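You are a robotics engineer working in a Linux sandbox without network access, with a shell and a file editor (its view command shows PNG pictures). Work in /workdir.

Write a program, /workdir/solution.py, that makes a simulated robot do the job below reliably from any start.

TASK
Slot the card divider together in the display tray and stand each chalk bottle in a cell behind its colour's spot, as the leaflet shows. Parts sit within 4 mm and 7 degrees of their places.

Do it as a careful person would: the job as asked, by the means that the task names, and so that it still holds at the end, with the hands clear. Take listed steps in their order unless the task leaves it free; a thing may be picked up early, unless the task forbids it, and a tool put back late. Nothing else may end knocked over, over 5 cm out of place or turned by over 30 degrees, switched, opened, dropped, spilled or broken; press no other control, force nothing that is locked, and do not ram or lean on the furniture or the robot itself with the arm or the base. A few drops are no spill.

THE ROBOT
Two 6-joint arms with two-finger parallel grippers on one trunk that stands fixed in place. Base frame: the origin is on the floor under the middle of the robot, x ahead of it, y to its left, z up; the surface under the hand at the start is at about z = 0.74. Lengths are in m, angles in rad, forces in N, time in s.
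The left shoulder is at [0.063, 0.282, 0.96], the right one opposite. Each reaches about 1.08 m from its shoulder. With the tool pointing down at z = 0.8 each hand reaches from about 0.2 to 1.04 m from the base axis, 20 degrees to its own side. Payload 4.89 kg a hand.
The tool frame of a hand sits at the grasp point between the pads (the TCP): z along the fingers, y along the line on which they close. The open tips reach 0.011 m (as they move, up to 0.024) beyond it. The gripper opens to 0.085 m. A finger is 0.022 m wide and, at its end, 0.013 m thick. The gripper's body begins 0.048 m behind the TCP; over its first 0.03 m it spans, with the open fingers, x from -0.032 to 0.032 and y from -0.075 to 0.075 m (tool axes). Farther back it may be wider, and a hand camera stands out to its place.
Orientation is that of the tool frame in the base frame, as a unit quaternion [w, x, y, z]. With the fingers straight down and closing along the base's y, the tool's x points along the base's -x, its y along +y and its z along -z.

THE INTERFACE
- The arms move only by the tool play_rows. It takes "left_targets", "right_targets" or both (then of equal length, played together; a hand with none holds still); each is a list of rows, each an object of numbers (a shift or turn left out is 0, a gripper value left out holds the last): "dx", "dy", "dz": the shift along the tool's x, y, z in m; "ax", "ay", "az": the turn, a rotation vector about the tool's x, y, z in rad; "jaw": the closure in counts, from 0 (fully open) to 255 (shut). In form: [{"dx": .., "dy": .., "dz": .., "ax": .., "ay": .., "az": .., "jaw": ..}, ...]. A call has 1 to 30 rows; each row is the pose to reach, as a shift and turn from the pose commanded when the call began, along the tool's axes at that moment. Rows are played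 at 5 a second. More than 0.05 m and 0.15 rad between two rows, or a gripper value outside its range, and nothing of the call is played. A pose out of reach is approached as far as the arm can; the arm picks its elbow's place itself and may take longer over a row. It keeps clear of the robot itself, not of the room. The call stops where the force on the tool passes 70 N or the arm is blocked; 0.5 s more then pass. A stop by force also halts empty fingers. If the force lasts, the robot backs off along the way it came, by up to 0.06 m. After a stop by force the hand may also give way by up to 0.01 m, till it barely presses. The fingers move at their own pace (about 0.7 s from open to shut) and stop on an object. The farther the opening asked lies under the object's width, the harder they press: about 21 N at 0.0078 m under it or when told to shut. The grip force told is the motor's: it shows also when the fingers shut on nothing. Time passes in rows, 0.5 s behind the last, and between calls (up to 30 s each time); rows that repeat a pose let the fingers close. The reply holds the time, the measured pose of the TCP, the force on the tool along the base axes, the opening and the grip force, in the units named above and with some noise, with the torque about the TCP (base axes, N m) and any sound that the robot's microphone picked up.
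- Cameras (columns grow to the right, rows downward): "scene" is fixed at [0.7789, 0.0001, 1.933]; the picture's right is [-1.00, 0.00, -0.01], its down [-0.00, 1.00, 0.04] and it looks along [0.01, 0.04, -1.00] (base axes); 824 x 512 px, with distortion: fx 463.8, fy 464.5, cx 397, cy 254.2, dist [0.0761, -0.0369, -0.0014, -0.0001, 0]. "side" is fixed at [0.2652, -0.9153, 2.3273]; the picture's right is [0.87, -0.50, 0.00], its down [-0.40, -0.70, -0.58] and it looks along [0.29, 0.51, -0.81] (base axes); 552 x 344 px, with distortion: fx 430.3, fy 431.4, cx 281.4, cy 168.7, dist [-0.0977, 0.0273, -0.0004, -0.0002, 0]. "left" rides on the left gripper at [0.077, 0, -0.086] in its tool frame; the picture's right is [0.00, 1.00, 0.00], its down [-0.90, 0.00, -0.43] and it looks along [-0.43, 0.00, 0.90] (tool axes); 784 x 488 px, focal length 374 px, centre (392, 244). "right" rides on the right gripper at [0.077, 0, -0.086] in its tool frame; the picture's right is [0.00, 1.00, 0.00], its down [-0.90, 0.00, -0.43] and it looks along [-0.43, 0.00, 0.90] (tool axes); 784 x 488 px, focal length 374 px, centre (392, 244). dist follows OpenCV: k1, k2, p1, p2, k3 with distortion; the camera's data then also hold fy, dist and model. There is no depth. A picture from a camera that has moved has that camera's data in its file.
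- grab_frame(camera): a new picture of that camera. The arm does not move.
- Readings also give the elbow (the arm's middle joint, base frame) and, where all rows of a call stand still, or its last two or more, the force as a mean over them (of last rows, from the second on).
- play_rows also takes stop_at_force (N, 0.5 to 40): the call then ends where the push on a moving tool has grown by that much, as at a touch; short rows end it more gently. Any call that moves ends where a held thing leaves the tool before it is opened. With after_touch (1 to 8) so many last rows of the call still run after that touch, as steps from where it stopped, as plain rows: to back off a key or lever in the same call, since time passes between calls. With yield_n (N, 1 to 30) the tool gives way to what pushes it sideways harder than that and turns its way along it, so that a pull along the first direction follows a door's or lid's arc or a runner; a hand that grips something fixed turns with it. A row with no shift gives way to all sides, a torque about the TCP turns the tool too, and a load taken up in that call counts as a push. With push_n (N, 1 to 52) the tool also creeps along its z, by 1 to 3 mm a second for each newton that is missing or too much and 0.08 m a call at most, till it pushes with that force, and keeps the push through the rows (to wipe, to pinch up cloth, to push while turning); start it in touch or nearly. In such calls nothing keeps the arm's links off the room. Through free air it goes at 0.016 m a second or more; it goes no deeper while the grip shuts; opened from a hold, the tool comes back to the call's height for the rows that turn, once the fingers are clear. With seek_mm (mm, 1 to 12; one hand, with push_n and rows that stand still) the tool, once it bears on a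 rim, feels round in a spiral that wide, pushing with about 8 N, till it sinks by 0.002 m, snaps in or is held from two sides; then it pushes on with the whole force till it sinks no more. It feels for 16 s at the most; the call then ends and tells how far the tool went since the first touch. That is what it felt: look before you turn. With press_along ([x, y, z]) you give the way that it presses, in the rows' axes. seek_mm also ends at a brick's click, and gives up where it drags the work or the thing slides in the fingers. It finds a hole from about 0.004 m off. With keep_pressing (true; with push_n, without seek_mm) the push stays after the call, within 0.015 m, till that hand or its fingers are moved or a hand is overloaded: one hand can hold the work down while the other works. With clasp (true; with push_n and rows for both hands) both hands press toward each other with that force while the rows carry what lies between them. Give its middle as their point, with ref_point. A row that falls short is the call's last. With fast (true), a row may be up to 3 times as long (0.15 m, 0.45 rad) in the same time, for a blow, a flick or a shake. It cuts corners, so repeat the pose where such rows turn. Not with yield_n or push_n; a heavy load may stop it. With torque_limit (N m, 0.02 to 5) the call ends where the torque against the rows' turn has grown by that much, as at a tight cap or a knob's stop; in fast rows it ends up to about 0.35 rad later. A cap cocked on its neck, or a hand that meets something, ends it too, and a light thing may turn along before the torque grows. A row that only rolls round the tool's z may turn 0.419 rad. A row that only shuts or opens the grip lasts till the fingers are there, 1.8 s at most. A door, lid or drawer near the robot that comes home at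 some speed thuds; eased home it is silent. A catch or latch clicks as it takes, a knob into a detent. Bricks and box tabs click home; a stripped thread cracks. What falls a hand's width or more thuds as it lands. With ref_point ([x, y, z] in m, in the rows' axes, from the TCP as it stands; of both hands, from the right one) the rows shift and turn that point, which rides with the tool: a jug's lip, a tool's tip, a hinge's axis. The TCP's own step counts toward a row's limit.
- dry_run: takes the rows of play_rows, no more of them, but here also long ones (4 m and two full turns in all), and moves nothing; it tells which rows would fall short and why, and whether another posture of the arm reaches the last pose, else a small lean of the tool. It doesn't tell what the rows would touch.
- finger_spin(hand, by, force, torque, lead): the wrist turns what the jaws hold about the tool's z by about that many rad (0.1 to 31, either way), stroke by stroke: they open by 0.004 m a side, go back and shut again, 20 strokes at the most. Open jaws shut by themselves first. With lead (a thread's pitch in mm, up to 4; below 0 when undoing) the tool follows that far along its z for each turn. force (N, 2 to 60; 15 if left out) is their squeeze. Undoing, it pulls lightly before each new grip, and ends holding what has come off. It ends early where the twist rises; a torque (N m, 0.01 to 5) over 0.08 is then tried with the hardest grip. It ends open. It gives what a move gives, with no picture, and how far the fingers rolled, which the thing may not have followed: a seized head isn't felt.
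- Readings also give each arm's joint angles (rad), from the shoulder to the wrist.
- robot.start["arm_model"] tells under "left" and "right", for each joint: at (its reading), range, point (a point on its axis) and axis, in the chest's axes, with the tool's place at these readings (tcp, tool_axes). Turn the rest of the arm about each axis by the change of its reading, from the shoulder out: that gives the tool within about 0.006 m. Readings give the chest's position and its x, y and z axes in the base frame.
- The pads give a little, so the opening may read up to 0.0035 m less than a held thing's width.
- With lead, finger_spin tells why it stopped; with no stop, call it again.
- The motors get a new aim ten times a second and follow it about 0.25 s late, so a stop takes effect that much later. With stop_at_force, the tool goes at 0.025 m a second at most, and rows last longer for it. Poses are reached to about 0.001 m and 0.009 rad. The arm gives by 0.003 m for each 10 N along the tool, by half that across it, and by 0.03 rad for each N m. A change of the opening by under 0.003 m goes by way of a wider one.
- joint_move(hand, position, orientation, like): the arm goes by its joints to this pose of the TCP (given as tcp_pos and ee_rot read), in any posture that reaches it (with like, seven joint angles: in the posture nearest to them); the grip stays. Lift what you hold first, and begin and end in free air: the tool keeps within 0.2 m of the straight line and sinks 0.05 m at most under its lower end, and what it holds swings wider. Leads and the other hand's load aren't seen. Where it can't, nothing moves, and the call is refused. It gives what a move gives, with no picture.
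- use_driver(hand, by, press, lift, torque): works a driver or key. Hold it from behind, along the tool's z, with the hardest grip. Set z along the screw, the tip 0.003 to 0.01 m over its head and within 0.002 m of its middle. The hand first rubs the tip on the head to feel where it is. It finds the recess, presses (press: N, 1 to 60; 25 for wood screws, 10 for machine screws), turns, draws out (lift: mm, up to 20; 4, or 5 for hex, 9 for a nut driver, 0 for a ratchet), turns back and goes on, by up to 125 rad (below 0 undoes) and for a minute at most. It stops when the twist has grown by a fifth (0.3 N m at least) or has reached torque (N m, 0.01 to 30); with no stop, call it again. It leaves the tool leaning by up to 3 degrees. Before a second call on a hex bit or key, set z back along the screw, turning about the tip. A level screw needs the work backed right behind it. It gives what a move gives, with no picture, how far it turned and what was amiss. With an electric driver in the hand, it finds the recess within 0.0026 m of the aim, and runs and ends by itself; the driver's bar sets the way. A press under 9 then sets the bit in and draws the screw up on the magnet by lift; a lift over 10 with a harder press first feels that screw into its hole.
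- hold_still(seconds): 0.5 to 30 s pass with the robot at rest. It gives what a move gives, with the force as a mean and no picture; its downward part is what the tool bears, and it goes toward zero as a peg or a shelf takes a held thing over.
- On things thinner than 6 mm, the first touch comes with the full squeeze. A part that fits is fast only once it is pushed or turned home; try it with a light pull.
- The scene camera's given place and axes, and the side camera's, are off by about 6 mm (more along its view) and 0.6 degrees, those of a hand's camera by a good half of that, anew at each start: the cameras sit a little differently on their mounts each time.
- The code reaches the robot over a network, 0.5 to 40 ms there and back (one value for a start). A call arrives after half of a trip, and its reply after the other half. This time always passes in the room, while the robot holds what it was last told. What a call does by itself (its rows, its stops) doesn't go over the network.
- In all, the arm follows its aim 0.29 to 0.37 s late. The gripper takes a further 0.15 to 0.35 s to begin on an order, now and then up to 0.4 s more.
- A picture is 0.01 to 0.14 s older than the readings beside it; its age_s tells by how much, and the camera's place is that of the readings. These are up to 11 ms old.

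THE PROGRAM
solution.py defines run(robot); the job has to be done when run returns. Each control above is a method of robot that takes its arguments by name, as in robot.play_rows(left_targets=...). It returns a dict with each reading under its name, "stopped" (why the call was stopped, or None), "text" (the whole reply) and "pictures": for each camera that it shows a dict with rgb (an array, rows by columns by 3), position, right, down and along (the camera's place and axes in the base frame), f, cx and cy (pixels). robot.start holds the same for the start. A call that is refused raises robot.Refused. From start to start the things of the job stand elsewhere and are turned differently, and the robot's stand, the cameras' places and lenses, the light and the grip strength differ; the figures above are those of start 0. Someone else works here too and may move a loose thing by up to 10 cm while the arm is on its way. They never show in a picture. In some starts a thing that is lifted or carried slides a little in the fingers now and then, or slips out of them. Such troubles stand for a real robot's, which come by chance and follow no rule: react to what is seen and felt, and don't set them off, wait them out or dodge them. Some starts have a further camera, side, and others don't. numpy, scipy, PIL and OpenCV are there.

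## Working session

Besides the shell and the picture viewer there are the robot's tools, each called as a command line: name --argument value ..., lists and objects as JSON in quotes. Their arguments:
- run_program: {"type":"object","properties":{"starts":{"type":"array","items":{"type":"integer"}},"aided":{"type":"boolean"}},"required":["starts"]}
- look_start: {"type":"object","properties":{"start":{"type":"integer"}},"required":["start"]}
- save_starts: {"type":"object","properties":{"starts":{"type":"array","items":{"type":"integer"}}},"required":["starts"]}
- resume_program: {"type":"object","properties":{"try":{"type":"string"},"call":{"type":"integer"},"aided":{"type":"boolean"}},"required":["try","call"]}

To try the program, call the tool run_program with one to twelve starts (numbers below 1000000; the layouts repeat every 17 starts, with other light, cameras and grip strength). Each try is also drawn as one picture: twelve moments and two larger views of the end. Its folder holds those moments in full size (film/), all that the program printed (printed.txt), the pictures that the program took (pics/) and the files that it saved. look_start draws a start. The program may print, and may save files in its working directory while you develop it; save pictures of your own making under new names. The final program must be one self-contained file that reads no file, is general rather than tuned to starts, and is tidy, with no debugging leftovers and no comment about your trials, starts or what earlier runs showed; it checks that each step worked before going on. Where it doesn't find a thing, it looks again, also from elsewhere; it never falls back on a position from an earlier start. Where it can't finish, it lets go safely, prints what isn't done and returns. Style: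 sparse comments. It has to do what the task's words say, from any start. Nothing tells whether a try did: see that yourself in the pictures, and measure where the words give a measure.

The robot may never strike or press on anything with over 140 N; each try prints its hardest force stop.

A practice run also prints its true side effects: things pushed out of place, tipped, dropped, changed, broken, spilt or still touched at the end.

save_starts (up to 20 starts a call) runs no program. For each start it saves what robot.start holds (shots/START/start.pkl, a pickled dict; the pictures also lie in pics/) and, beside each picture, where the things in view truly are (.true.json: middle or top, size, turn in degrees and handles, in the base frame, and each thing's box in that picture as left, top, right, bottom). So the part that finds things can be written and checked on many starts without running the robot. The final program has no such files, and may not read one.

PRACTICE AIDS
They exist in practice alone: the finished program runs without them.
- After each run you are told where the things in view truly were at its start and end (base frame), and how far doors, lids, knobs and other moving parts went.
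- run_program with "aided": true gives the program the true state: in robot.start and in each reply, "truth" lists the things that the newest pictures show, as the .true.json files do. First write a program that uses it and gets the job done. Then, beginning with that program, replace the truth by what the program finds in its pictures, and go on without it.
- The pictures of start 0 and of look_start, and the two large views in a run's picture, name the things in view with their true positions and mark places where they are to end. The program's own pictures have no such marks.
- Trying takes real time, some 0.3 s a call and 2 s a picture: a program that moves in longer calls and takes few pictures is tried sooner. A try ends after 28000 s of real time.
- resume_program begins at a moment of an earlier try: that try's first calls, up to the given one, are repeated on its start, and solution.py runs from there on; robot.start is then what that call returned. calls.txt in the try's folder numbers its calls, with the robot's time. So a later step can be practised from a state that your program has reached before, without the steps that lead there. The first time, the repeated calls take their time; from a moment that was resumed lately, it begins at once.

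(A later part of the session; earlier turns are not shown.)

run_program --starts '[400,401,402,403,404,405,406,407,408,409,410,411]'

```text
start 400: the program ran to its end; ended at 631 s after 283 calls; force stops 0; side effects: none; picture: runs/061_start400/film.png
truly, at the start (base frame, m): long divider strip middle [0.995, 0.373, 0.783], turned -110.0 degrees; short divider strip middle [0.84, 0.428, 0.783], turned -110.0 degrees; short divider strip middle [0.891, 0.41, 0.783], turned -110.0 degrees; short divider strip middle [0.943, 0.391, 0.783], turned -110.0 degrees; red chalk bottle middle [0.883, -0.351, 0.795], turned -11.0 degrees; red chalk bottle middle [0.721, -0.35, 0.795], turned 21.0 degrees; yellow chalk bottle middle [0.759, -0.128, 0.795], turned -105.0 degrees; yellow chalk bottle middle [0.964, -0.28, 0.795], turned -116.0 degrees; blue chalk bottle middle [0.838, -0.15, 0.795], turned 37.0 degrees; blue chalk bottle middle [0.856, -0.26, 0.795], turned 111.0 degrees; green chalk bottle middle [0.988, -0.116, 0.795], turned -146.0 degrees; green chalk bottle middle [0.746, -0.267, 0.795], turned -78.0 degrees
truly, at the end (base frame, m): long divider strip middle [0.838, 0.051, 0.785], turned 90.0 degrees; short divider strip middle [0.838, 0.103, 0.785], turned 0.0 degrees; short divider strip middle [0.839, 0.052, 0.785], turned 0.0 degrees; short divider strip middle [0.838, -0.002, 0.785], turned 0.0 degrees; red chalk bottle middle [0.813, 0.131, 0.805], turned 22.0 degrees; red chalk bottle middle [0.866, 0.13, 0.805], turned 53.0 degrees; yellow chalk bottle middle [0.866, 0.078, 0.805], turned -65.0 degrees; yellow chalk bottle middle [0.813, 0.077, 0.805], turned -77.0 degrees; blue chalk bottle middle [0.866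, 0.024, 0.805], turned 62.0 degrees; blue chalk bottle middle [0.812, 0.023, 0.805], turned 131.0 degrees; green chalk bottle middle [0.813, -0.029, 0.805], turned -108.0 degrees; green chalk bottle middle [0.866, -0.028, 0.805], turned -62.0 degrees; grooved block middle [0.919, 0.4, 0.752], turned -110.0 degrees
The divider is built and all bottles stand in their cells.

start 401: the program ran to its end; ended at 753 s after 343 calls; force stops 0; side effects: none; picture: runs/061_start401/film.png
truly, at the start (base frame, m): long divider strip middle [0.89, 0.293, 0.783], turned -91.0 degrees; short divider strip middle [0.725, 0.295, 0.783], turned -91.0 degrees; short divider strip middle [0.78, 0.295, 0.783], turned -91.0 degrees; short divider strip middle [0.835, 0.294, 0.783], turned -91.0 degrees; red chalk bottle middle [0.891, -0.355, 0.795], turned 132.0 degrees; red chalk bottle middle [0.724, -0.396, 0.795], turned -17.0 degrees; yellow chalk bottle middle [0.697, -0.172, 0.795], turned -94.0 degrees; yellow chalk bottle middle [0.936, -0.266, 0.795], turned -61.0 degrees; blue chalk bottle middle [0.811, -0.144, 0.795], turned 59.0 degrees; blue chalk bottle middle [0.79, -0.295, 0.795], turned 126.0 degrees; green chalk bottle middle [0.924, -0.168, 0.795], turned -22.0 degrees; green chalk bottle middle [0.678, -0.274, 0.795], turned -59.0 degrees; grooved block middle [0.808, 0.294, 0.752], turned -91.0 degrees; display tray middle [0.79, 0.05, 0.775], turned -90.0 degrees
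truly, at the end (base frame, m): long divider strip middle [0.79, 0.05, 0.785], turned -90.0 degrees; short divider strip middle [0.79, 0.103, 0.785], turned 0.0 degrees; short divider strip middle [0.79, 0.051, 0.785], turned 0.0 degrees; short divider strip middle [0.791, -0.002, 0.785], turned 0.0 degrees; red chalk bottle middle [0.766, 0.13, 0.805], turned 166.0 degrees; red chalk bottle middle [0.817, 0.128, 0.805], turned 36.0 degrees; yellow chalk bottle middle [0.818, 0.077, 0.805], turned -79.0 degrees; yellow chalk bottle middle [0.763, 0.077, 0.805], turned -21.0 degrees; blue chalk bottle middle [0.764, 0.023, 0.805], turned 69.0 degrees; blue chalk bottle middle [0.817, 0.024, 0.805], turned 178.0 degrees; green chalk bottle middle [0.764, -0.029, 0.805], turned 134.0 degrees; green chalk bottle middle [0.817, -0.03, 0.805], turned -42.0 degrees; grooved block middle [0.807, 0.294, 0.752], turned -91.0 degrees
The divider is built and all bottles stand in their cells.

start 402: the program ran to its end; ended at 586 s after 270 calls; force stops 0; side effects: none; picture: runs/061_start402/film.png
truly, at the start (base frame, m): long divider strip middle [0.959, 0.239, 0.783], turned -65.0 degrees; short divider strip middle [0.81, 0.17, 0.783], turned -65.0 degrees; short divider strip middle [0.859, 0.193, 0.783], turned -65.0 degrees; short divider strip middle [0.909, 0.216, 0.783], turned -65.0 degrees; red chalk bottle middle [0.878, -0.489, 0.795], turned 140.0 degrees; red chalk bottle middle [0.789, -0.539, 0.795], turned 6.0 degrees; yellow chalk bottle middle [0.676, -0.282, 0.795], turned -118.0 degrees; yellow chalk bottle middle [0.867, -0.411, 0.795], turned 75.0 degrees; blue chalk bottle middle [0.766, -0.315, 0.795], turned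 32.0 degrees; blue chalk bottle middle [0.786, -0.443, 0.795], turned 105.0 degrees; green chalk bottle middle [0.948, -0.328, 0.795], turned -166.0 degrees; green chalk bottle middle [0.703, -0.409, 0.795], turned -37.0 degrees; grooved block middle [0.884, 0.204, 0.752], turned -65.0 degrees; display tray middle [0.79, -0.1, 0.775], turned -90.0 degrees
truly, at the end (base frame, m): long divider strip middle [0.789, -0.1, 0.785], turned -90.0 degrees; short divider strip middle [0.789, -0.046, 0.785], turned 0.0 degrees; short divider strip middle [0.789, -0.1, 0.785], turned 0.0 degrees; short divider strip middle [0.789, -0.153, 0.785], turned 0.0 degrees; red chalk bottle middle [0.761, -0.019, 0.805], turned -171.0 degrees; red chalk bottle middle [0.815, -0.02, 0.805], turned 30.0 degrees; yellow chalk bottle middle [0.815, -0.074, 0.805], turned -103.0 degrees; yellow chalk bottle middle [0.763, -0.073, 0.805], turned 86.0 degrees; blue chalk bottle middle [0.816, -0.127, 0.805], turned 77.0 degrees; blue chalk bottle middle [0.763, -0.127, 0.805], turned 130.0 degrees; green chalk bottle middle [0.763, -0.179, 0.805], turned -125.0 degrees; green chalk bottle middle [0.815, -0.179, 0.805], turned -18.0 degrees
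The divider is built and all bottles stand in their cells.

start 403: the program ran to its end; ended at 622 s after 294 calls; force stops 0; side effects: none; picture: runs/061_start403/film.png
truly, at the start (base frame, m): long divider strip middle [0.97, 0.273, 0.783], turned -56.0 degrees; short divider strip middle [0.833, 0.182, 0.783], turned -56.0 degrees; short divider strip middle [0.878, 0.212, 0.783], turned -56.0 degrees; short divider strip middle [0.924, 0.243, 0.783], turned -56.0 degrees; red chalk bottle middle [0.856, -0.47, 0.795], turned 142.0 degrees; red chalk bottle middle [0.775, -0.458, 0.795], turned 14.0 degrees; yellow chalk bottle middle [0.679, -0.226, 0.795], turned -107.0 degrees; yellow chalk bottle middle [0.918, -0.35, 0.795], turned -140.0 degrees; blue chalk bottle middle [0.769, -0.267, 0.795], turned 36.0 degrees; blue chalk bottle middle [0.828, -0.361, 0.795], turned 59.0 degrees; green chalk bottle middle [0.957, -0.272, 0.795], turned 158.0 degrees; green chalk bottle middle [0.706, -0.393, 0.795], turned 79.0 degrees; grooved block middle [0.901, 0.227, 0.752], turned -56.0 degrees; display tray middle [0.79, -0.05, 0.775], turned -90.0 degrees
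truly, at the end (base frame, m): long divider strip middle [0.789, -0.049, 0.785], turned -90.0 degrees; short divider strip middle [0.79, 0.003, 0.785], turned 0.0 degrees; short divider strip middle [0.79, -0.05, 0.785], turned 0.0 degrees; short divider strip middle [0.789, -0.103, 0.785], turned 0.0 degrees; red chalk bottle middle [0.763, 0.03, 0.805], turned 178.0 degrees; red chalk bottle middle [0.817, 0.03, 0.805], turned 80.0 degrees; yellow chalk bottle middle [0.816, -0.022, 0.805], turned -94.0 degrees; yellow chalk bottle middle [0.763, -0.022, 0.805], turned -86.0 degrees; blue chalk bottle middle [0.817, -0.077, 0.805], turned 80.0 degrees; blue chalk bottle middle [0.763, -0.077, 0.805], turned 81.0 degrees; green chalk bottle middle [0.763, -0.13, 0.805], turned -160.0 degrees; green chalk bottle middle [0.816, -0.129, 0.805], turned 100.0 degrees
The divider is built and all bottles stand in their cells.

start 404: the program ran to its end; ended at 653 s after 296 calls; force stops 0; side effects: none; picture: runs/061_start404/film.png
truly, at the start (base frame, m): long divider strip middle [0.853, 0.284, 0.783], turned -91.0 degrees; short divider strip middle [0.688, 0.287, 0.783], turned -91.0 degrees; short divider strip middle [0.743, 0.286, 0.783], turned -91.0 degrees; short divider strip middle [0.798, 0.285, 0.783], turned -91.0 degrees; red chalk bottle middle [0.829, -0.468, 0.795], turned 155.0 degrees; red chalk bottle middle [0.65, -0.475, 0.795], turned 14.0 degrees; yellow chalk bottle middle [0.641, -0.237, 0.795], turned -82.0 degrees; yellow chalk bottle middle [0.893, -0.29, 0.795], turned -135.0 degrees; blue chalk bottle middle [0.733, -0.265, 0.795], turned 54.0 degrees; blue chalk bottle middle [0.757, -0.385,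 0.795], turned 82.0 degrees; green chalk bottle middle [0.881, -0.193, 0.795], turned 12.0 degrees; green chalk bottle middle [0.638, -0.313, 0.795], turned -101.0 degrees; display tray middle [0.74, -0.05, 0.775], turned -90.0 degrees; grooved block middle [0.771, 0.286, 0.752], turned -91.0 degrees
truly, at the end (base frame, m): long divider strip middle [0.74, -0.049, 0.785], turned -90.0 degrees; short divider strip middle [0.739, 0.003, 0.785], turned 0.0 degrees; short divider strip middle [0.74, -0.05, 0.785], turned 0.0 degrees; short divider strip middle [0.74, -0.102, 0.785], turned 0.0 degrees; red chalk bottle middle [0.712, 0.029, 0.805], turned -167.0 degrees; red chalk bottle middle [0.765, 0.03, 0.805], turned 70.0 degrees; yellow chalk bottle middle [0.765, -0.023, 0.805], turned -67.0 degrees; yellow chalk bottle middle [0.713, -0.022, 0.805], turned -84.0 degrees; blue chalk bottle middle [0.767, -0.076, 0.805], turned 99.0 degrees; blue chalk bottle middle [0.713, -0.076, 0.805], turned 107.0 degrees; green chalk bottle middle [0.712, -0.13, 0.805], turned 48.0 degrees; green chalk bottle middle [0.765, -0.129, 0.805], turned -85.0 degrees; grooved block middle [0.771, 0.286, 0.752], turned -91.0 degrees
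The divider is built and all bottles stand in their cells.

start 405: the program ran to its end; ended at 600 s after 278 calls; force stops 0; side effects: none; picture: runs/061_start405/film.png
truly, at the start (base frame, m): long divider strip middle [0.807, 0.271, 0.783], turned -84.0 degrees; short divider strip middle [0.643, 0.254, 0.783], turned -84.0 degrees; short divider strip middle [0.698, 0.26, 0.783], turned -84.0 degrees; short divider strip middle [0.752, 0.266, 0.783], turned -84.0 degrees; red chalk bottle middle [0.78, -0.472, 0.795], turned 178.0 degrees; red chalk bottle middle [0.646, -0.457, 0.795], turned 16.0 degrees; yellow chalk bottle middle [0.614, -0.25, 0.795], turned -92.0 degrees; yellow chalk bottle middle [0.939, -0.318, 0.795], turned -147.0 degrees; blue chalk bottle middle [0.753, -0.256, 0.795], turned 63.0 degrees; blue chalk bottle middle [0.839, -0.394, 0.795], turned 65.0 degrees; green chalk bottle middle [0.735, -0.342, 0.795], turned 175.0 degrees; green chalk bottle middle [0.654, -0.346, 0.795], turned -30.0 degrees; grooved block middle [0.725, 0.263, 0.752], turned -84.0 degrees; display tray middle [0.74, -0.05, 0.775], turned -90.0 degrees
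truly, at the end (base frame, m): long divider strip middle [0.739, -0.051, 0.785], turned -90.0 degrees; short divider strip middle [0.739, 0.003, 0.785], turned 0.0 degrees; short divider strip middle [0.739, -0.05, 0.785], turned 0.0 degrees; short divider strip middle [0.739, -0.103, 0.785], turned 0.0 degrees; red chalk bottle middle [0.712, 0.029, 0.805], turned -142.0 degrees; red chalk bottle middle [0.766, 0.03, 0.805], turned 71.0 degrees; yellow chalk bottle middle [0.765, -0.024, 0.805], turned -76.0 degrees; yellow chalk bottle middle [0.712, -0.023, 0.805], turned -139.0 degrees; blue chalk bottle middle [0.766, -0.078, 0.805], turned 106.0 degrees; blue chalk bottle middle [0.712, -0.078, 0.805], turned 120.0 degrees; green chalk bottle middle [0.712, -0.13, 0.805], turned -167.0 degrees; green chalk bottle middle [0.765, -0.13, 0.805], turned -12.0 degrees; grooved block middle [0.725, 0.263, 0.752], turned -84.0 degrees
The divider is built and all bottles stand in their cells.

start 406: the program ran to its end; ended at 737 s after 343 calls; force stops 0; side effects: none; picture: runs/061_start406/film.png
truly, at the start (base frame, m): long divider strip middle [0.789, 0.154, 0.783], turned -119.0 degrees; short divider strip middle [0.645, 0.236, 0.783], turned -119.0 degrees; short divider strip middle [0.693, 0.209, 0.783], turned -119.0 degrees; short divider strip middle [0.741, 0.181, 0.783], turned -119.0 degrees; red chalk bottle middle [0.788, -0.55, 0.795], turned 157.0 degrees; red chalk bottle middle [0.696, -0.542, 0.795], turned -30.0 degrees; yellow chalk bottle middle [0.622, -0.338, 0.795], turned -109.0 degrees; yellow chalk bottle middle [0.92, -0.477, 0.795], turned -105.0 degrees; blue chalk bottle middle [0.76, -0.357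, 0.795], turned 58.0 degrees; blue chalk bottle middle [0.733, -0.464, 0.795], turned 101.0 degrees; green chalk bottle middle [0.836, -0.359, 0.795], turned -157.0 degrees; green chalk bottle middle [0.629, -0.439, 0.795], turned -27.0 degrees; grooved block middle [0.717, 0.195, 0.752], turned -119.0 degrees; display tray middle [0.74, -0.15, 0.775], turned -90.0 degrees
truly, at the end (base frame, m): long divider strip middle [0.74, -0.149, 0.785], turned -90.0 degrees; short divider strip middle [0.74, -0.096, 0.785], turned 0.0 degrees; short divider strip middle [0.74, -0.149, 0.785], turned 0.0 degrees; short divider strip middle [0.74, -0.203, 0.785], turned 0.0 degrees; red chalk bottle middle [0.713, -0.071, 0.805], turned -164.0 degrees; red chalk bottle middle [0.765, -0.071, 0.805], turned 40.0 degrees; yellow chalk bottle middle [0.766, -0.123, 0.805], turned -91.0 degrees; yellow chalk bottle middle [0.713, -0.123, 0.805], turned -49.0 degrees; blue chalk bottle middle [0.713, -0.177, 0.805], turned 73.0 degrees; blue chalk bottle middle [0.766, -0.177, 0.805], turned 155.0 degrees; green chalk bottle middle [0.713, -0.229, 0.805], turned 168.0 degrees; green chalk bottle middle [0.766, -0.23, 0.805], turned -8.0 degrees; grooved block middle [0.717, 0.195, 0.752], turned -120.0 degrees; display tray middle [0.74, -0.15, 0.775], turned -90.0 degrees
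The divider is built and all bottles stand in their cells.

start 407: the program ran to its end; ended at 587 s after 271 calls; force stops 0; side effects: none; picture: runs/061_start407/film.png
truly, at the start (base frame, m): long divider strip middle [0.899, 0.193, 0.783], turned -68.0 degrees; short divider strip middle [0.746, 0.133, 0.783], turned -68.0 degrees; short divider strip middle [0.797, 0.153, 0.783], turned -68.0 degrees; short divider strip middle [0.848, 0.173, 0.783], turned -68.0 degrees; red chalk bottle middle [0.743, -0.529, 0.795], turned 159.0 degrees; red chalk bottle middle [0.661, -0.52, 0.795], turned 14.0 degrees; yellow chalk bottle middle [0.655, -0.333, 0.795], turned 27.0 degrees; yellow chalk bottle middle [0.878, -0.447, 0.795], turned -150.0 degrees; blue chalk bottle middle [0.743, -0.308, 0.795], turned 119.0 degrees; blue chalk bottle middle [0.732, -0.416, 0.795], turned 90.0 degrees; green chalk bottle middle [0.905, -0.302, 0.795], turned 167.0 degrees; green chalk bottle middle [0.636, -0.431, 0.795], turned -36.0 degrees; grooved block middle [0.823, 0.163, 0.752], turned -68.0 degrees; display tray middle [0.74, -0.1, 0.775], turned -90.0 degrees
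truly, at the end (base frame, m): long divider strip middle [0.74, -0.1, 0.785], turned -90.0 degrees; short divider strip middle [0.74, -0.047, 0.785], turned 0.0 degrees; short divider strip middle [0.74, -0.1, 0.785], turned 0.0 degrees; short divider strip middle [0.741, -0.153, 0.785], turned 0.0 degrees; red chalk bottle middle [0.712, -0.02, 0.805], turned -159.0 degrees; red chalk bottle middle [0.765, -0.02, 0.805], turned 71.0 degrees; yellow chalk bottle middle [0.766, -0.075, 0.805], turned 48.0 degrees; yellow chalk bottle middle [0.713, -0.073, 0.805], turned -91.0 degrees; blue chalk bottle middle [0.713, -0.126, 0.805], turned 134.0 degrees; blue chalk bottle middle [0.766, -0.126, 0.805], turned 144.0 degrees; green chalk bottle middle [0.713, -0.18, 0.805], turned -153.0 degrees; green chalk bottle middle [0.766, -0.179, 0.805], turned -14.0 degrees
The divider is built and all bottles stand in their cells.

start 408: the program ran to its end; ended at 697 s after 324 calls; force stops 0; side effects: none; picture: runs/061_start408/film.png
truly, at the start (base frame, m): long divider strip middle [0.95, 0.401, 0.783], turned -74.0 degrees; short divider strip middle [0.791, 0.357, 0.783], turned -74.0 degrees; short divider strip middle [0.844, 0.372, 0.783], turned -74.0 degrees; short divider strip middle [0.897, 0.387, 0.783], turned -74.0 degrees; red chalk bottle middle [0.751, -0.365, 0.795], turned 135.0 degrees; red chalk bottle middle [0.617, -0.384, 0.795], turned -5.0 degrees; yellow chalk bottle middle [0.646, -0.158, 0.795], turned -86.0 degrees; yellow chalk bottle middle [0.963, -0.206, 0.795], turned -125.0 degrees; blue chalk bottle middle [0.875, -0.09, 0.795], turned 41.0 degrees; blue chalk bottle middle [0.819, -0.276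, 0.795], turned 127.0 degrees; green chalk bottle middle [0.751, -0.159, 0.795], turned -50.0 degrees; green chalk bottle middle [0.66, -0.237, 0.795], turned -16.0 degrees; grooved block middle [0.871, 0.379, 0.752], turned -74.0 degrees; display tray middle [0.74, 0.05, 0.775], turned -90.0 degrees
truly, at the end (base frame, m): long divider strip middle [0.739, 0.051, 0.785], turned -90.0 degrees; short divider strip middle [0.739, 0.103, 0.785], turned 0.0 degrees; short divider strip middle [0.739, 0.05, 0.785], turned -1.0 degrees; short divider strip middle [0.738, -0.003, 0.785], turned 0.0 degrees; red chalk bottle middle [0.712, 0.13, 0.805], turned 173.0 degrees; red chalk bottle middle [0.766, 0.129, 0.805], turned 40.0 degrees; yellow chalk bottle middle [0.766, 0.075, 0.805], turned -57.0 degrees; yellow chalk bottle middle [0.713, 0.077, 0.805], turned -87.0 degrees; blue chalk bottle middle [0.713, 0.024, 0.805], turned 67.0 degrees; blue chalk bottle middle [0.765, 0.023, 0.805], turned 164.0 degrees; green chalk bottle middle [0.713, -0.03, 0.805], turned -39.0 degrees; green chalk bottle middle [0.765, -0.031, 0.805], turned -1.0 degrees; grooved block middle [0.871, 0.379, 0.752], turned -74.0 degrees
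The divider is built and all bottles stand in their cells.

start 409: the program ran to its end; ended at 1042 s after 432 calls; force stops 0; side effects: none; picture: runs/061_start409/film.png
truly, at the start (base frame, m): long divider strip middle [0.804, 0.282, 0.783], turned -70.0 degrees; short divider strip middle [0.649, 0.226, 0.783], turned -70.0 degrees; short divider strip middle [0.701, 0.245, 0.783], turned -70.0 degrees; short divider strip middle [0.753, 0.264, 0.783], turned -70.0 degrees; red chalk bottle middle [0.805, -0.486, 0.795], turned 174.0 degrees; red chalk bottle middle [0.64, -0.518, 0.795], turned -18.0 degrees; yellow chalk bottle middle [0.638, -0.305, 0.795], turned -62.0 degrees; yellow chalk bottle middle [0.948, -0.377, 0.795], turned -119.0 degrees; blue chalk bottle middle [0.719, -0.317, 0.795], turned 34.0 degrees; blue chalk bottle middle [0.858, -0.416, 0.795], turned 78.0 degrees; green chalk bottle middle [0.901, -0.252, 0.795], turned 160.0 degrees; green chalk bottle middle [0.737, -0.398, 0.795], turned -14.0 degrees; grooved block middle [0.727, 0.254, 0.752], turned -70.0 degrees; display tray middle [0.74, -0.1, 0.775], turned -90.0 degrees
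truly, at the end (base frame, m): long divider strip middle [0.739, -0.1, 0.785], turned -90.0 degrees; short divider strip middle [0.74, -0.153, 0.785], turned 180.0 degrees; short divider strip middle [0.74, -0.047, 0.785], turned 0.0 degrees; short divider strip middle [0.74, -0.099, 0.785], turned 2.0 degrees; red chalk bottle middle [0.713, -0.022, 0.805], turned -150.0 degrees; red chalk bottle middle [0.765, -0.021, 0.805], turned 28.0 degrees; yellow chalk bottle middle [0.766, -0.074, 0.805], turned -44.0 degrees; yellow chalk bottle middle [0.712, -0.074, 0.805], turned -66.0 degrees; blue chalk bottle middle [0.766, -0.127, 0.805], turned 78.0 degrees; blue chalk bottle middle [0.715, -0.127, 0.805], turned 97.0 degrees; green chalk bottle middle [0.713, -0.18, 0.805], turned -169.0 degrees; green chalk bottle middle [0.767, -0.18, 0.805], turned 34.0 degrees; grooved block middle [0.727, 0.254, 0.752], turned -70.0 degrees
The divider is built and all bottles stand in their cells.

start 410: the program ran to its end; ended at 620 s after 293 calls; force stops 0; side effects: none; picture: runs/061_start410/film.png
truly, at the start (base frame, m): long divider strip middle [0.942, 0.278, 0.783], turned -107.0 degrees; short divider strip middle [0.784, 0.326, 0.783], turned -107.0 degrees; short divider strip middle [0.837, 0.31, 0.783], turned -107.0 degrees; short divider strip middle [0.889, 0.294, 0.783], turned -107.0 degrees; red chalk bottle middle [0.794, -0.386, 0.795], turned 148.0 degrees; red chalk bottle middle [0.678, -0.389, 0.795], turned -8.0 degrees; yellow chalk bottle middle [0.71, -0.222, 0.795], turned -87.0 degrees; yellow chalk bottle middle [0.883, -0.358, 0.795], turned -95.0 degrees; blue chalk bottle middle [0.79, -0.229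, 0.795], turned 46.0 degrees; blue chalk bottle middle [0.777, -0.309, 0.795], turned 93.0 degrees; green chalk bottle middle [0.922, -0.219, 0.795], turned -149.0 degrees; green chalk bottle middle [0.673, -0.304, 0.795], turned -15.0 degrees; grooved block middle [0.863, 0.302, 0.752], turned -107.0 degrees; display tray middle [0.79, 0.0, 0.775], turned -90.0 degrees
truly, at the end (base frame, m): long divider strip middle [0.79, -0.001, 0.785], turned 90.0 degrees; short divider strip middle [0.79, 0.052, 0.785], turned 0.0 degrees; short divider strip middle [0.791, 0.0, 0.785], turned 0.0 degrees; short divider strip middle [0.79, -0.053, 0.785], turned 0.0 degrees; red chalk bottle middle [0.765, 0.078, 0.805], turned -178.0 degrees; red chalk bottle middle [0.817, 0.079, 0.805], turned 27.0 degrees; yellow chalk bottle middle [0.818, 0.025, 0.805], turned -41.0 degrees; yellow chalk bottle middle [0.765, 0.025, 0.805], turned -52.0 degrees; blue chalk bottle middle [0.765, -0.029, 0.805], turned 61.0 degrees; blue chalk bottle middle [0.817, -0.027, 0.805], turned 143.0 degrees; green chalk bottle middle [0.765, -0.082, 0.805], turned -108.0 degrees; green chalk bottle middle [0.817, -0.081, 0.805], turned 1.0 degrees; grooved block middle [0.863, 0.302, 0.752], turned -107.0 degrees
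The divider is built and all bottles stand in their cells.

start 411: the program ran to its end; ended at 585 s after 270 calls; force stops 0; side effects: none; picture: runs/061_start411/film.png
truly, at the start (base frame, m): long divider strip middle [0.902, 0.225, 0.783], turned -98.0 degrees; short divider strip middle [0.738, 0.248, 0.783], turned -98.0 degrees; short divider strip middle [0.793, 0.24, 0.783], turned -98.0 degrees; short divider strip middle [0.847, 0.233, 0.783], turned -98.0 degrees; red chalk bottle middle [0.83, -0.497, 0.795], turned 123.0 degrees; red chalk bottle middle [0.725, -0.486, 0.795], turned 19.0 degrees; yellow chalk bottle middle [0.729, -0.329, 0.795], turned -81.0 degrees; yellow chalk bottle middle [0.962, -0.422, 0.795], turned -146.0 degrees; blue chalk bottle middle [0.912, -0.257, 0.795], turned -177.0 degrees; blue chalk bottle middle [0.799, -0.369, 0.795], turned 95.0 degrees; green chalk bottle middle [0.892, -0.335, 0.795], turned -159.0 degrees; green chalk bottle middle [0.73, -0.401, 0.795], turned -25.0 degrees; display tray middle [0.79, -0.1, 0.775], turned -90.0 degrees
truly, at the end (base frame, m): long divider strip middle [0.789, -0.098, 0.785], turned -90.0 degrees; short divider strip middle [0.789, -0.045, 0.785], turned 0.0 degrees; short divider strip middle [0.789, -0.099, 0.785], turned 0.0 degrees; short divider strip middle [0.79, -0.152, 0.785], turned 0.0 degrees; red chalk bottle middle [0.762, -0.02, 0.805], turned 158.0 degrees; red chalk bottle middle [0.816, -0.02, 0.805], turned 55.0 degrees; yellow chalk bottle middle [0.816, -0.073, 0.805], turned -32.0 degrees; yellow chalk bottle middle [0.764, -0.073, 0.805], turned -91.0 degrees; blue chalk bottle middle [0.764, -0.126,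 0.805], turned -137.0 degrees; blue chalk bottle middle [0.816, -0.125, 0.805], turned 143.0 degrees; green chalk bottle middle [0.763, -0.179, 0.805], turned -148.0 degrees; green chalk bottle middle [0.815, -0.179, 0.805], turned -7.0 degrees; grooved block middle [0.82, 0.236, 0.752], turned -98.0 degrees
The divider is built and all bottles stand in their cells.
```

```bash
cd /workdir; md5sum solution.py dev/solution_v5.py; ls runs | tail -20; for s in 400 401 402 403 404 405 406 407 408 409 410 411; do echo == $s; wc -l runs/061_start$s/calls.txt; cat runs/061_start$s/printed.txt | head -20; done
```

```text
b2b92631614d2e5d2dd0acf412939a4a  solution.py
b2b92631614d2e5d2dd0acf412939a4a  dev/solution_v5.py
058_start8
059_start16
059_start25
059_start26
059_start42
060_start12
060_start4
060_start9
061_start400
061_start401
061_start402
061_start403
061_start404
061_start405
061_start406
061_start407
061_start408
061_start409
061_start410
061_start411
== 400
283 runs/061_start400/calls.txt
The divider is built and all bottles stand in their cells.
== 401
343 runs/061_start401/calls.txt
The divider is built and all bottles stand in their cells.
== 402
270 runs/061_start402/calls.txt
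The divider is built and all bottles stand in their cells.
== 403
294 runs/061_start403/calls.txt
The divider is built and all bottles stand in their cells.
== 404
296 runs/061_start404/calls.txt
The divider is built and all bottles stand in their cells.
== 405
278 runs/061_start405/calls.txt
The divider is built and all bottles stand in their cells.
== 406
343 runs/061_start406/calls.txt
The divider is built and all bottles stand in their cells.
== 407
271 runs/061_start407/calls.txt
The divider is built and all bottles stand in their cells.
== 408
324 runs/061_start408/calls.txt
The divider is built and all bottles stand in their cells.
== 409
432 runs/061_start409/calls.txt
The divider is built and all bottles stand in their cells.
== 410
293 runs/061_start410/calls.txt
The divider is built and all bottles stand in their cells.
== 411
270 runs/061_start411/calls.txt
The divider is built and all bottles stand in their cells.
```

```bash
cd /workdir; ls runs/061_start409; ls runs/061_start409/pics | wc -l; head -c 1500 runs/061_start409/calls.txt; echo; cat dev/sheet.py; wc -l src/*.py
```

```text
calls.txt
film
film.png
pics
printed.txt
solution.py
192
1 3.0 s play_rows
2 7.2 s play_rows
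3 7.2 s grab_frame
4 10.3 s play_rows
5 10.3 s grab_frame
6 13.1 s play_rows
7 13.1 s grab_frame
8 18.2 s play_rows
9 18.2 s grab_frame
10 25.0 s play_rows
11 25.0 s grab_frame
12 28.7 s play_rows
13 28.7 s grab_frame
14 30.2 s play_rows
15 36.9 s play_rows
16 43.1 s play_rows
17 43.1 s grab_frame
18 46.1 s play_rows
19 46.1 s grab_frame
20 51.3 s play_rows
21 51.3 s grab_frame
22 58.2 s play_rows
23 59.4 s play_rows
24 59.4 s grab_frame
25 63.4 s play_rows
26 63.4 s grab_frame
27 65.0 s play_rows
28 71.9 s play_rows
29 73.2 s play_rows
30 79.3 s play_rows
31 79.3 s grab_frame
32 82.9 s play_rows
33 82.9 s grab_frame
34 88.4 s play_rows
35 90.2 s play_rows
36 90.2 s grab_frame
37 94.2 s play_rows
38 95.9 s play_rows
39 98.2 s play_rows
40 102.6 s play_rows
41 104.6 s play_rows
42 110.8 s play_rows
43 115.4 s play_rows
44 117.0 s play_rows
45 120.9 s play_rows
46 122.4 s play_rows
47 123.9 s play_rows
48 125.4 s play_rows
49 127.2 s play_rows
50 128.5 s play_rows
51 133.6 s play_rows
52 134.8 s play_rows
53 134.9 s grab_frame
54 135.9 s play_rows
55 139.6 s play_rows
56 141.1 s play_rows
57 141.1 s grab_frame
58 142.7 s play_rows
59 147.4 s play_rows
60 149.2 s play_rows
61 149.2 s grab_frame
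62 153.1 s play_rows
63 154.8 s play_rows
64 157.2 s play_rows
65 161.7 s play_rows
66 163.3 s play_rows
67 169.8 s play_rows
68 169.8 s grab_frame
69 173.9 s play_rows
70 173.9 s grab_frame
71 178.4 s play_rows
72 178.4 s grab_frame
73 181.5 s play_row
import sys,glob,os
from PIL import Image, ImageDraw
run,lo,hi,out=sys.argv[1],int(sys.argv[2]),int(sys.argv[3]),sys.argv[4]
fs=[f for f in sorted(glob.glob(f'runs/{run}/pics/*.png')) if lo<=int(os.path.basename(f)[:3])<=hi]
w,h=245,152;cols=7
o=Image.new('RGB',(w*cols,h*((len(fs)+cols-1)//cols)))
for i,f in enumerate(fs):
    m=Image.open(f).convert('RGB').resize((w,h));ImageDraw.Draw(m).text((3,3),os.path.basename(f)[:-4],fill=(255,255,0))
    o.paste(m,(w*(i%cols),h*(i//cols)))
o.save(out)
  150 src/a_base.py
  222 src/b_view.py
  118 src/c_tray.py
   91 src/d_strips.py
  141 src/e_bottles.py
  181 src/f_strays.py
  236 src/g_hand.py
  786 src/h_job.py
 1925 total
```

```bash
cd /workdir; cut -c1-150 runs/061_start409/calls.txt | sed -n 1,260p
```

```text
1 3.0 s play_rows
2 7.2 s play_rows
3 7.2 s grab_frame
4 10.3 s play_rows
5 10.3 s grab_frame
6 13.1 s play_rows
7 13.1 s grab_frame
8 18.2 s play_rows
9 18.2 s grab_frame
10 25.0 s play_rows
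11 25.0 s grab_frame
12 28.7 s play_rows
13 28.7 s grab_frame
14 30.2 s play_rows
15 36.9 s play_rows
16 43.1 s play_rows
17 43.1 s grab_frame
18 46.1 s play_rows
19 46.1 s grab_frame
20 51.3 s play_rows
21 51.3 s grab_frame
22 58.2 s play_rows
23 59.4 s play_rows
24 59.4 s grab_frame
25 63.4 s play_rows
26 63.4 s grab_frame
27 65.0 s play_rows
28 71.9 s play_rows
29 73.2 s play_rows
30 79.3 s play_rows
31 79.3 s grab_frame
32 82.9 s play_rows
33 82.9 s grab_frame
34 88.4 s play_rows
35 90.2 s play_rows
36 90.2 s grab_frame
37 94.2 s play_rows
38 95.9 s play_rows
39 98.2 s play_rows
40 102.6 s play_rows
41 104.6 s play_rows
42 110.8 s play_rows
43 115.4 s play_rows
44 117.0 s play_rows
45 120.9 s play_rows
46 122.4 s play_rows
47 123.9 s play_rows
48 125.4 s play_rows
49 127.2 s play_rows
50 128.5 s play_rows
51 133.6 s play_rows
52 134.8 s play_rows
53 134.9 s grab_frame
54 135.9 s play_rows
55 139.6 s play_rows
56 141.1 s play_rows
57 141.1 s grab_frame
58 142.7 s play_rows
59 147.4 s play_rows
60 149.2 s play_rows
61 149.2 s grab_frame
62 153.1 s play_rows
63 154.8 s play_rows
64 157.2 s play_rows
65 161.7 s play_rows
66 163.3 s play_rows
67 169.8 s play_rows
68 169.8 s grab_frame
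69 173.9 s play_rows
70 173.9 s grab_frame
71 178.4 s play_rows
72 178.4 s grab_frame
73 181.5 s play_rows
74 181.5 s grab_frame
75 185.0 s play_rows
76 185.0 s grab_frame
77 215.9 s play_rows
78 217.4 s play_rows
79 217.4 s grab_frame
80 218.8 s play_rows
81 222.2 s play_rows
82 223.7 s play_rows
83 223.7 s grab_frame
84 225.2 s play_rows
85 228.9 s play_rows
86 230.4 s play_rows
87 230.4 s grab_frame
88 231.9 s play_rows
89 234.5 s play_rows
90 236.0 s play_rows
91 236.1 s grab_frame
92 237.5 s play_rows
93 240.5 s play_rows
94 242.0 s play_rows
95 242.0 s grab_frame
96 244.4 s play_rows
97 247.3 s play_rows
98 248.8 s play_rows
99 248.8 s grab_frame
100 250.9 s play_rows
101 255.8 s play_rows
102 257.6 s play_rows
103 257.6 s grab_frame
104 261.8 s play_rows
105 263.5 s play_rows
106 265.9 s play_rows
107 270.2 s play_rows
108 272.1 s play_rows
109 276.2 s play_rows
110 278.0 s play_rows
111 280.1 s play_rows
112 281.6 s play_rows
113 283.0 s play_rows
114 284.5 s play_rows
115 285.4 s play_rows
116 288.9 s play_rows
117 290.6 s play_rows
118 292.1 s play_rows
119 293.9 s play_rows
120 295.6 s play_rows
121 300.8 s play_rows
122 301.7 s play_rows
123 303.5 s play_rows
124 304.8 s play_rows
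125 304.8 s grab_frame
126 305.9 s play_rows
127 310.4 s play_rows
128 311.9 s play_rows
129 311.9 s grab_frame
130 313.5 s play_rows
131 318.2 s play_rows
132 319.9 s play_rows
133 319.9 s grab_frame
134 323.9 s play_rows
135 325.6 s play_rows
136 328.0 s play_rows
137 332.2 s play_rows
138 334.2 s play_rows
139 338.2 s play_rows
140 340.6 s play_rows
141 342.1 s play_rows
142 343.4 s play_rows
143 344.9 s play_rows
144 345.8 s play_rows
145 349.5 s play_rows
146 351.3 s play_rows
147 352.2 s play_rows
148 353.3 s play_rows
149 354.6 s play_rows
150 354.6 s grab_frame
151 355.7 s play_rows
152 361.8 s play_rows
153 361.8 s grab_frame
154 366.1 s play_rows
155 366.1 s grab_frame
156 370.3 s play_rows
157 370.3 s grab_frame
158 373.3 s play_rows
159 373.3 s grab_frame
160 378.8 s play_rows
161 378.8 s grab_frame
162 410.1 s play_rows
163 412.6 s play_rows
164 414.1 s play_rows
165 414.1 s grab_frame
166 415.5 s play_rows
167 419.0 s play_rows
168 420.5 s play_rows
169 420.5 s grab_frame
170 421.9 s play_rows
171 425.5 s play_rows
172 427.0 s play_rows
173 427.1 s grab_frame
174 428.5 s play_rows
175 431.1 s play_rows
176 432.6 s play_rows
177 432.6 s grab_frame
178 433.9 s play_rows
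179 438.8 s play_rows
180 440.3 s play_rows
181 440.4 s grab_frame
182 444.7 s play_rows
183 449.2 s play_rows
184 451.4 s play_rows
185 456.9 s play_rows
186 463.6 s play_rows
187 465.1 s play_rows
188 467.1 s play_rows
189 473.7 s play_rows
190 473.7 s grab_frame
191 478.2 s play_rows
192 478.2 s grab_frame
193 482.3 s play_rows
194 482.3 s grab_frame
195 484.9 s play_rows
196 484.9 s grab_frame
197 490.2 s play_rows
198 490.2 s grab_frame
199 521.4 s play_rows
200 524.5 s play_rows
201 526.1 s play_rows
202 526.1 s grab_frame
203 527.4 s play_rows
204 531.2 s play_rows
205 532.7 s play_rows
206 532.7 s grab_frame
207 534.1 s play_rows
208 537.8 s play_rows
209 539.3 s play_rows
210 539.3 s grab_frame
211 540.6 s play_rows
212 542.4 s play_rows
213 543.9 s play_rows
214 543.9 s grab_frame
215 545.2 s play_rows
216 549.2 s play_rows
217 550.8 s play_rows
218 550.8 s grab_frame
219 554.0 s play_rows
220 558.6 s play_rows
221 561.4 s play_rows
222 566.6 s play_rows
223 568.8 s play_rows
224 573.4 s play_rows
225 580.3 s play_rows
226 583.6 s play_rows
227 590.3 s play_rows
228 590.3 s grab_frame
229 594.1 s play_rows
230 594.1 s grab_frame
231 597.8 s play_rows
232 597.8 s grab_frame
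233 605.4 s play_rows
234 606.7 s play_rows
235 608.6 s play_rows
236 611.4 s play_rows
237 613.1 s play_rows
238 614.6 s play_rows
239 617.3 s play_rows
240 624.2 s play_rows
241 627.5 s play_rows
242 634.5 s play_rows
243 638.2 s play_rows
244 642.7 s play_rows
245 642.7 s grab_frame
246 645.4 s play_rows
247 645.4 s grab_frame
248 650.3 s play_rows
249 653.9 s play_rows
250 655.5 s play_rows
251 656.9 s play_rows
252 659.2 s play_rows
253 665.4 s play_rows
254 666.4 s play_rows
255 672.0 s play_rows
256 673.9 s play_rows
257 677.9 s play_rows
258 680.2 s play_rows
259 681.9 s play_rows
260 683.2 s play_rows
```

```bash
cd /workdir; ls runs/061_start409/pics/*.png | wc -l; python3 dev/sheet.py 061_start409 0 69 /tmp/s409a.png; python3 dev/sheet.py 061_start409 70 200 /tmp/s409b.png; ls runs/061_start409/pics | grep png | tr '\n' ' '
```

```text
96
000_left.png 000_right.png 000_scene.png 000_side.png 004_right.png 006_right.png 009_right.png 012_right.png 015_right.png 017_right.png 024_left.png 026_left.png 029_left.png 033_left.png 036_left.png 043_left.png 045_left.png 049_left.png 072_left.png 077_left.png 082_left.png 091_left.png 093_left.png 095_left.png 098_left.png 100_left.png 104_left.png 108_left.png 113_left.png 117_left.png 122_left.png 126_left.png 131_left.png 156_left.png 160_left.png 165_left.png 183_left.png 187_left.png 189_left.png 191_left.png 193_left.png 195_left.png 200_left.png 204_left.png 208_left.png 213_left.png 217_left.png 227_left.png 229_left.png 232_left.png 234_left.png 236_left.png 241_left.png 245_left.png 249_left.png 253_left.png 258_left.png 269_right.png 271_right.png 273_right.png 287_left.png 290_left.png 311_left.png 313_left.png 315_left.png 320_right.png 323_right.png 325_right.png 327_right.png 330_right.png 342_right.png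 345_right.png 356_right.png 367_right.png 370_right.png 381_right.png 385_right.png 396_right.png 399_right.png 411_right.png 414_right.png 425_right.png 429_right.png 435_right.png 437_right.png 439_right.png 441_right.png 443_right.png 446_right.png 458_right.png 461_right.png 472_right.png 474_right.png 476_right.png 478_right.png 480_right.png 
```

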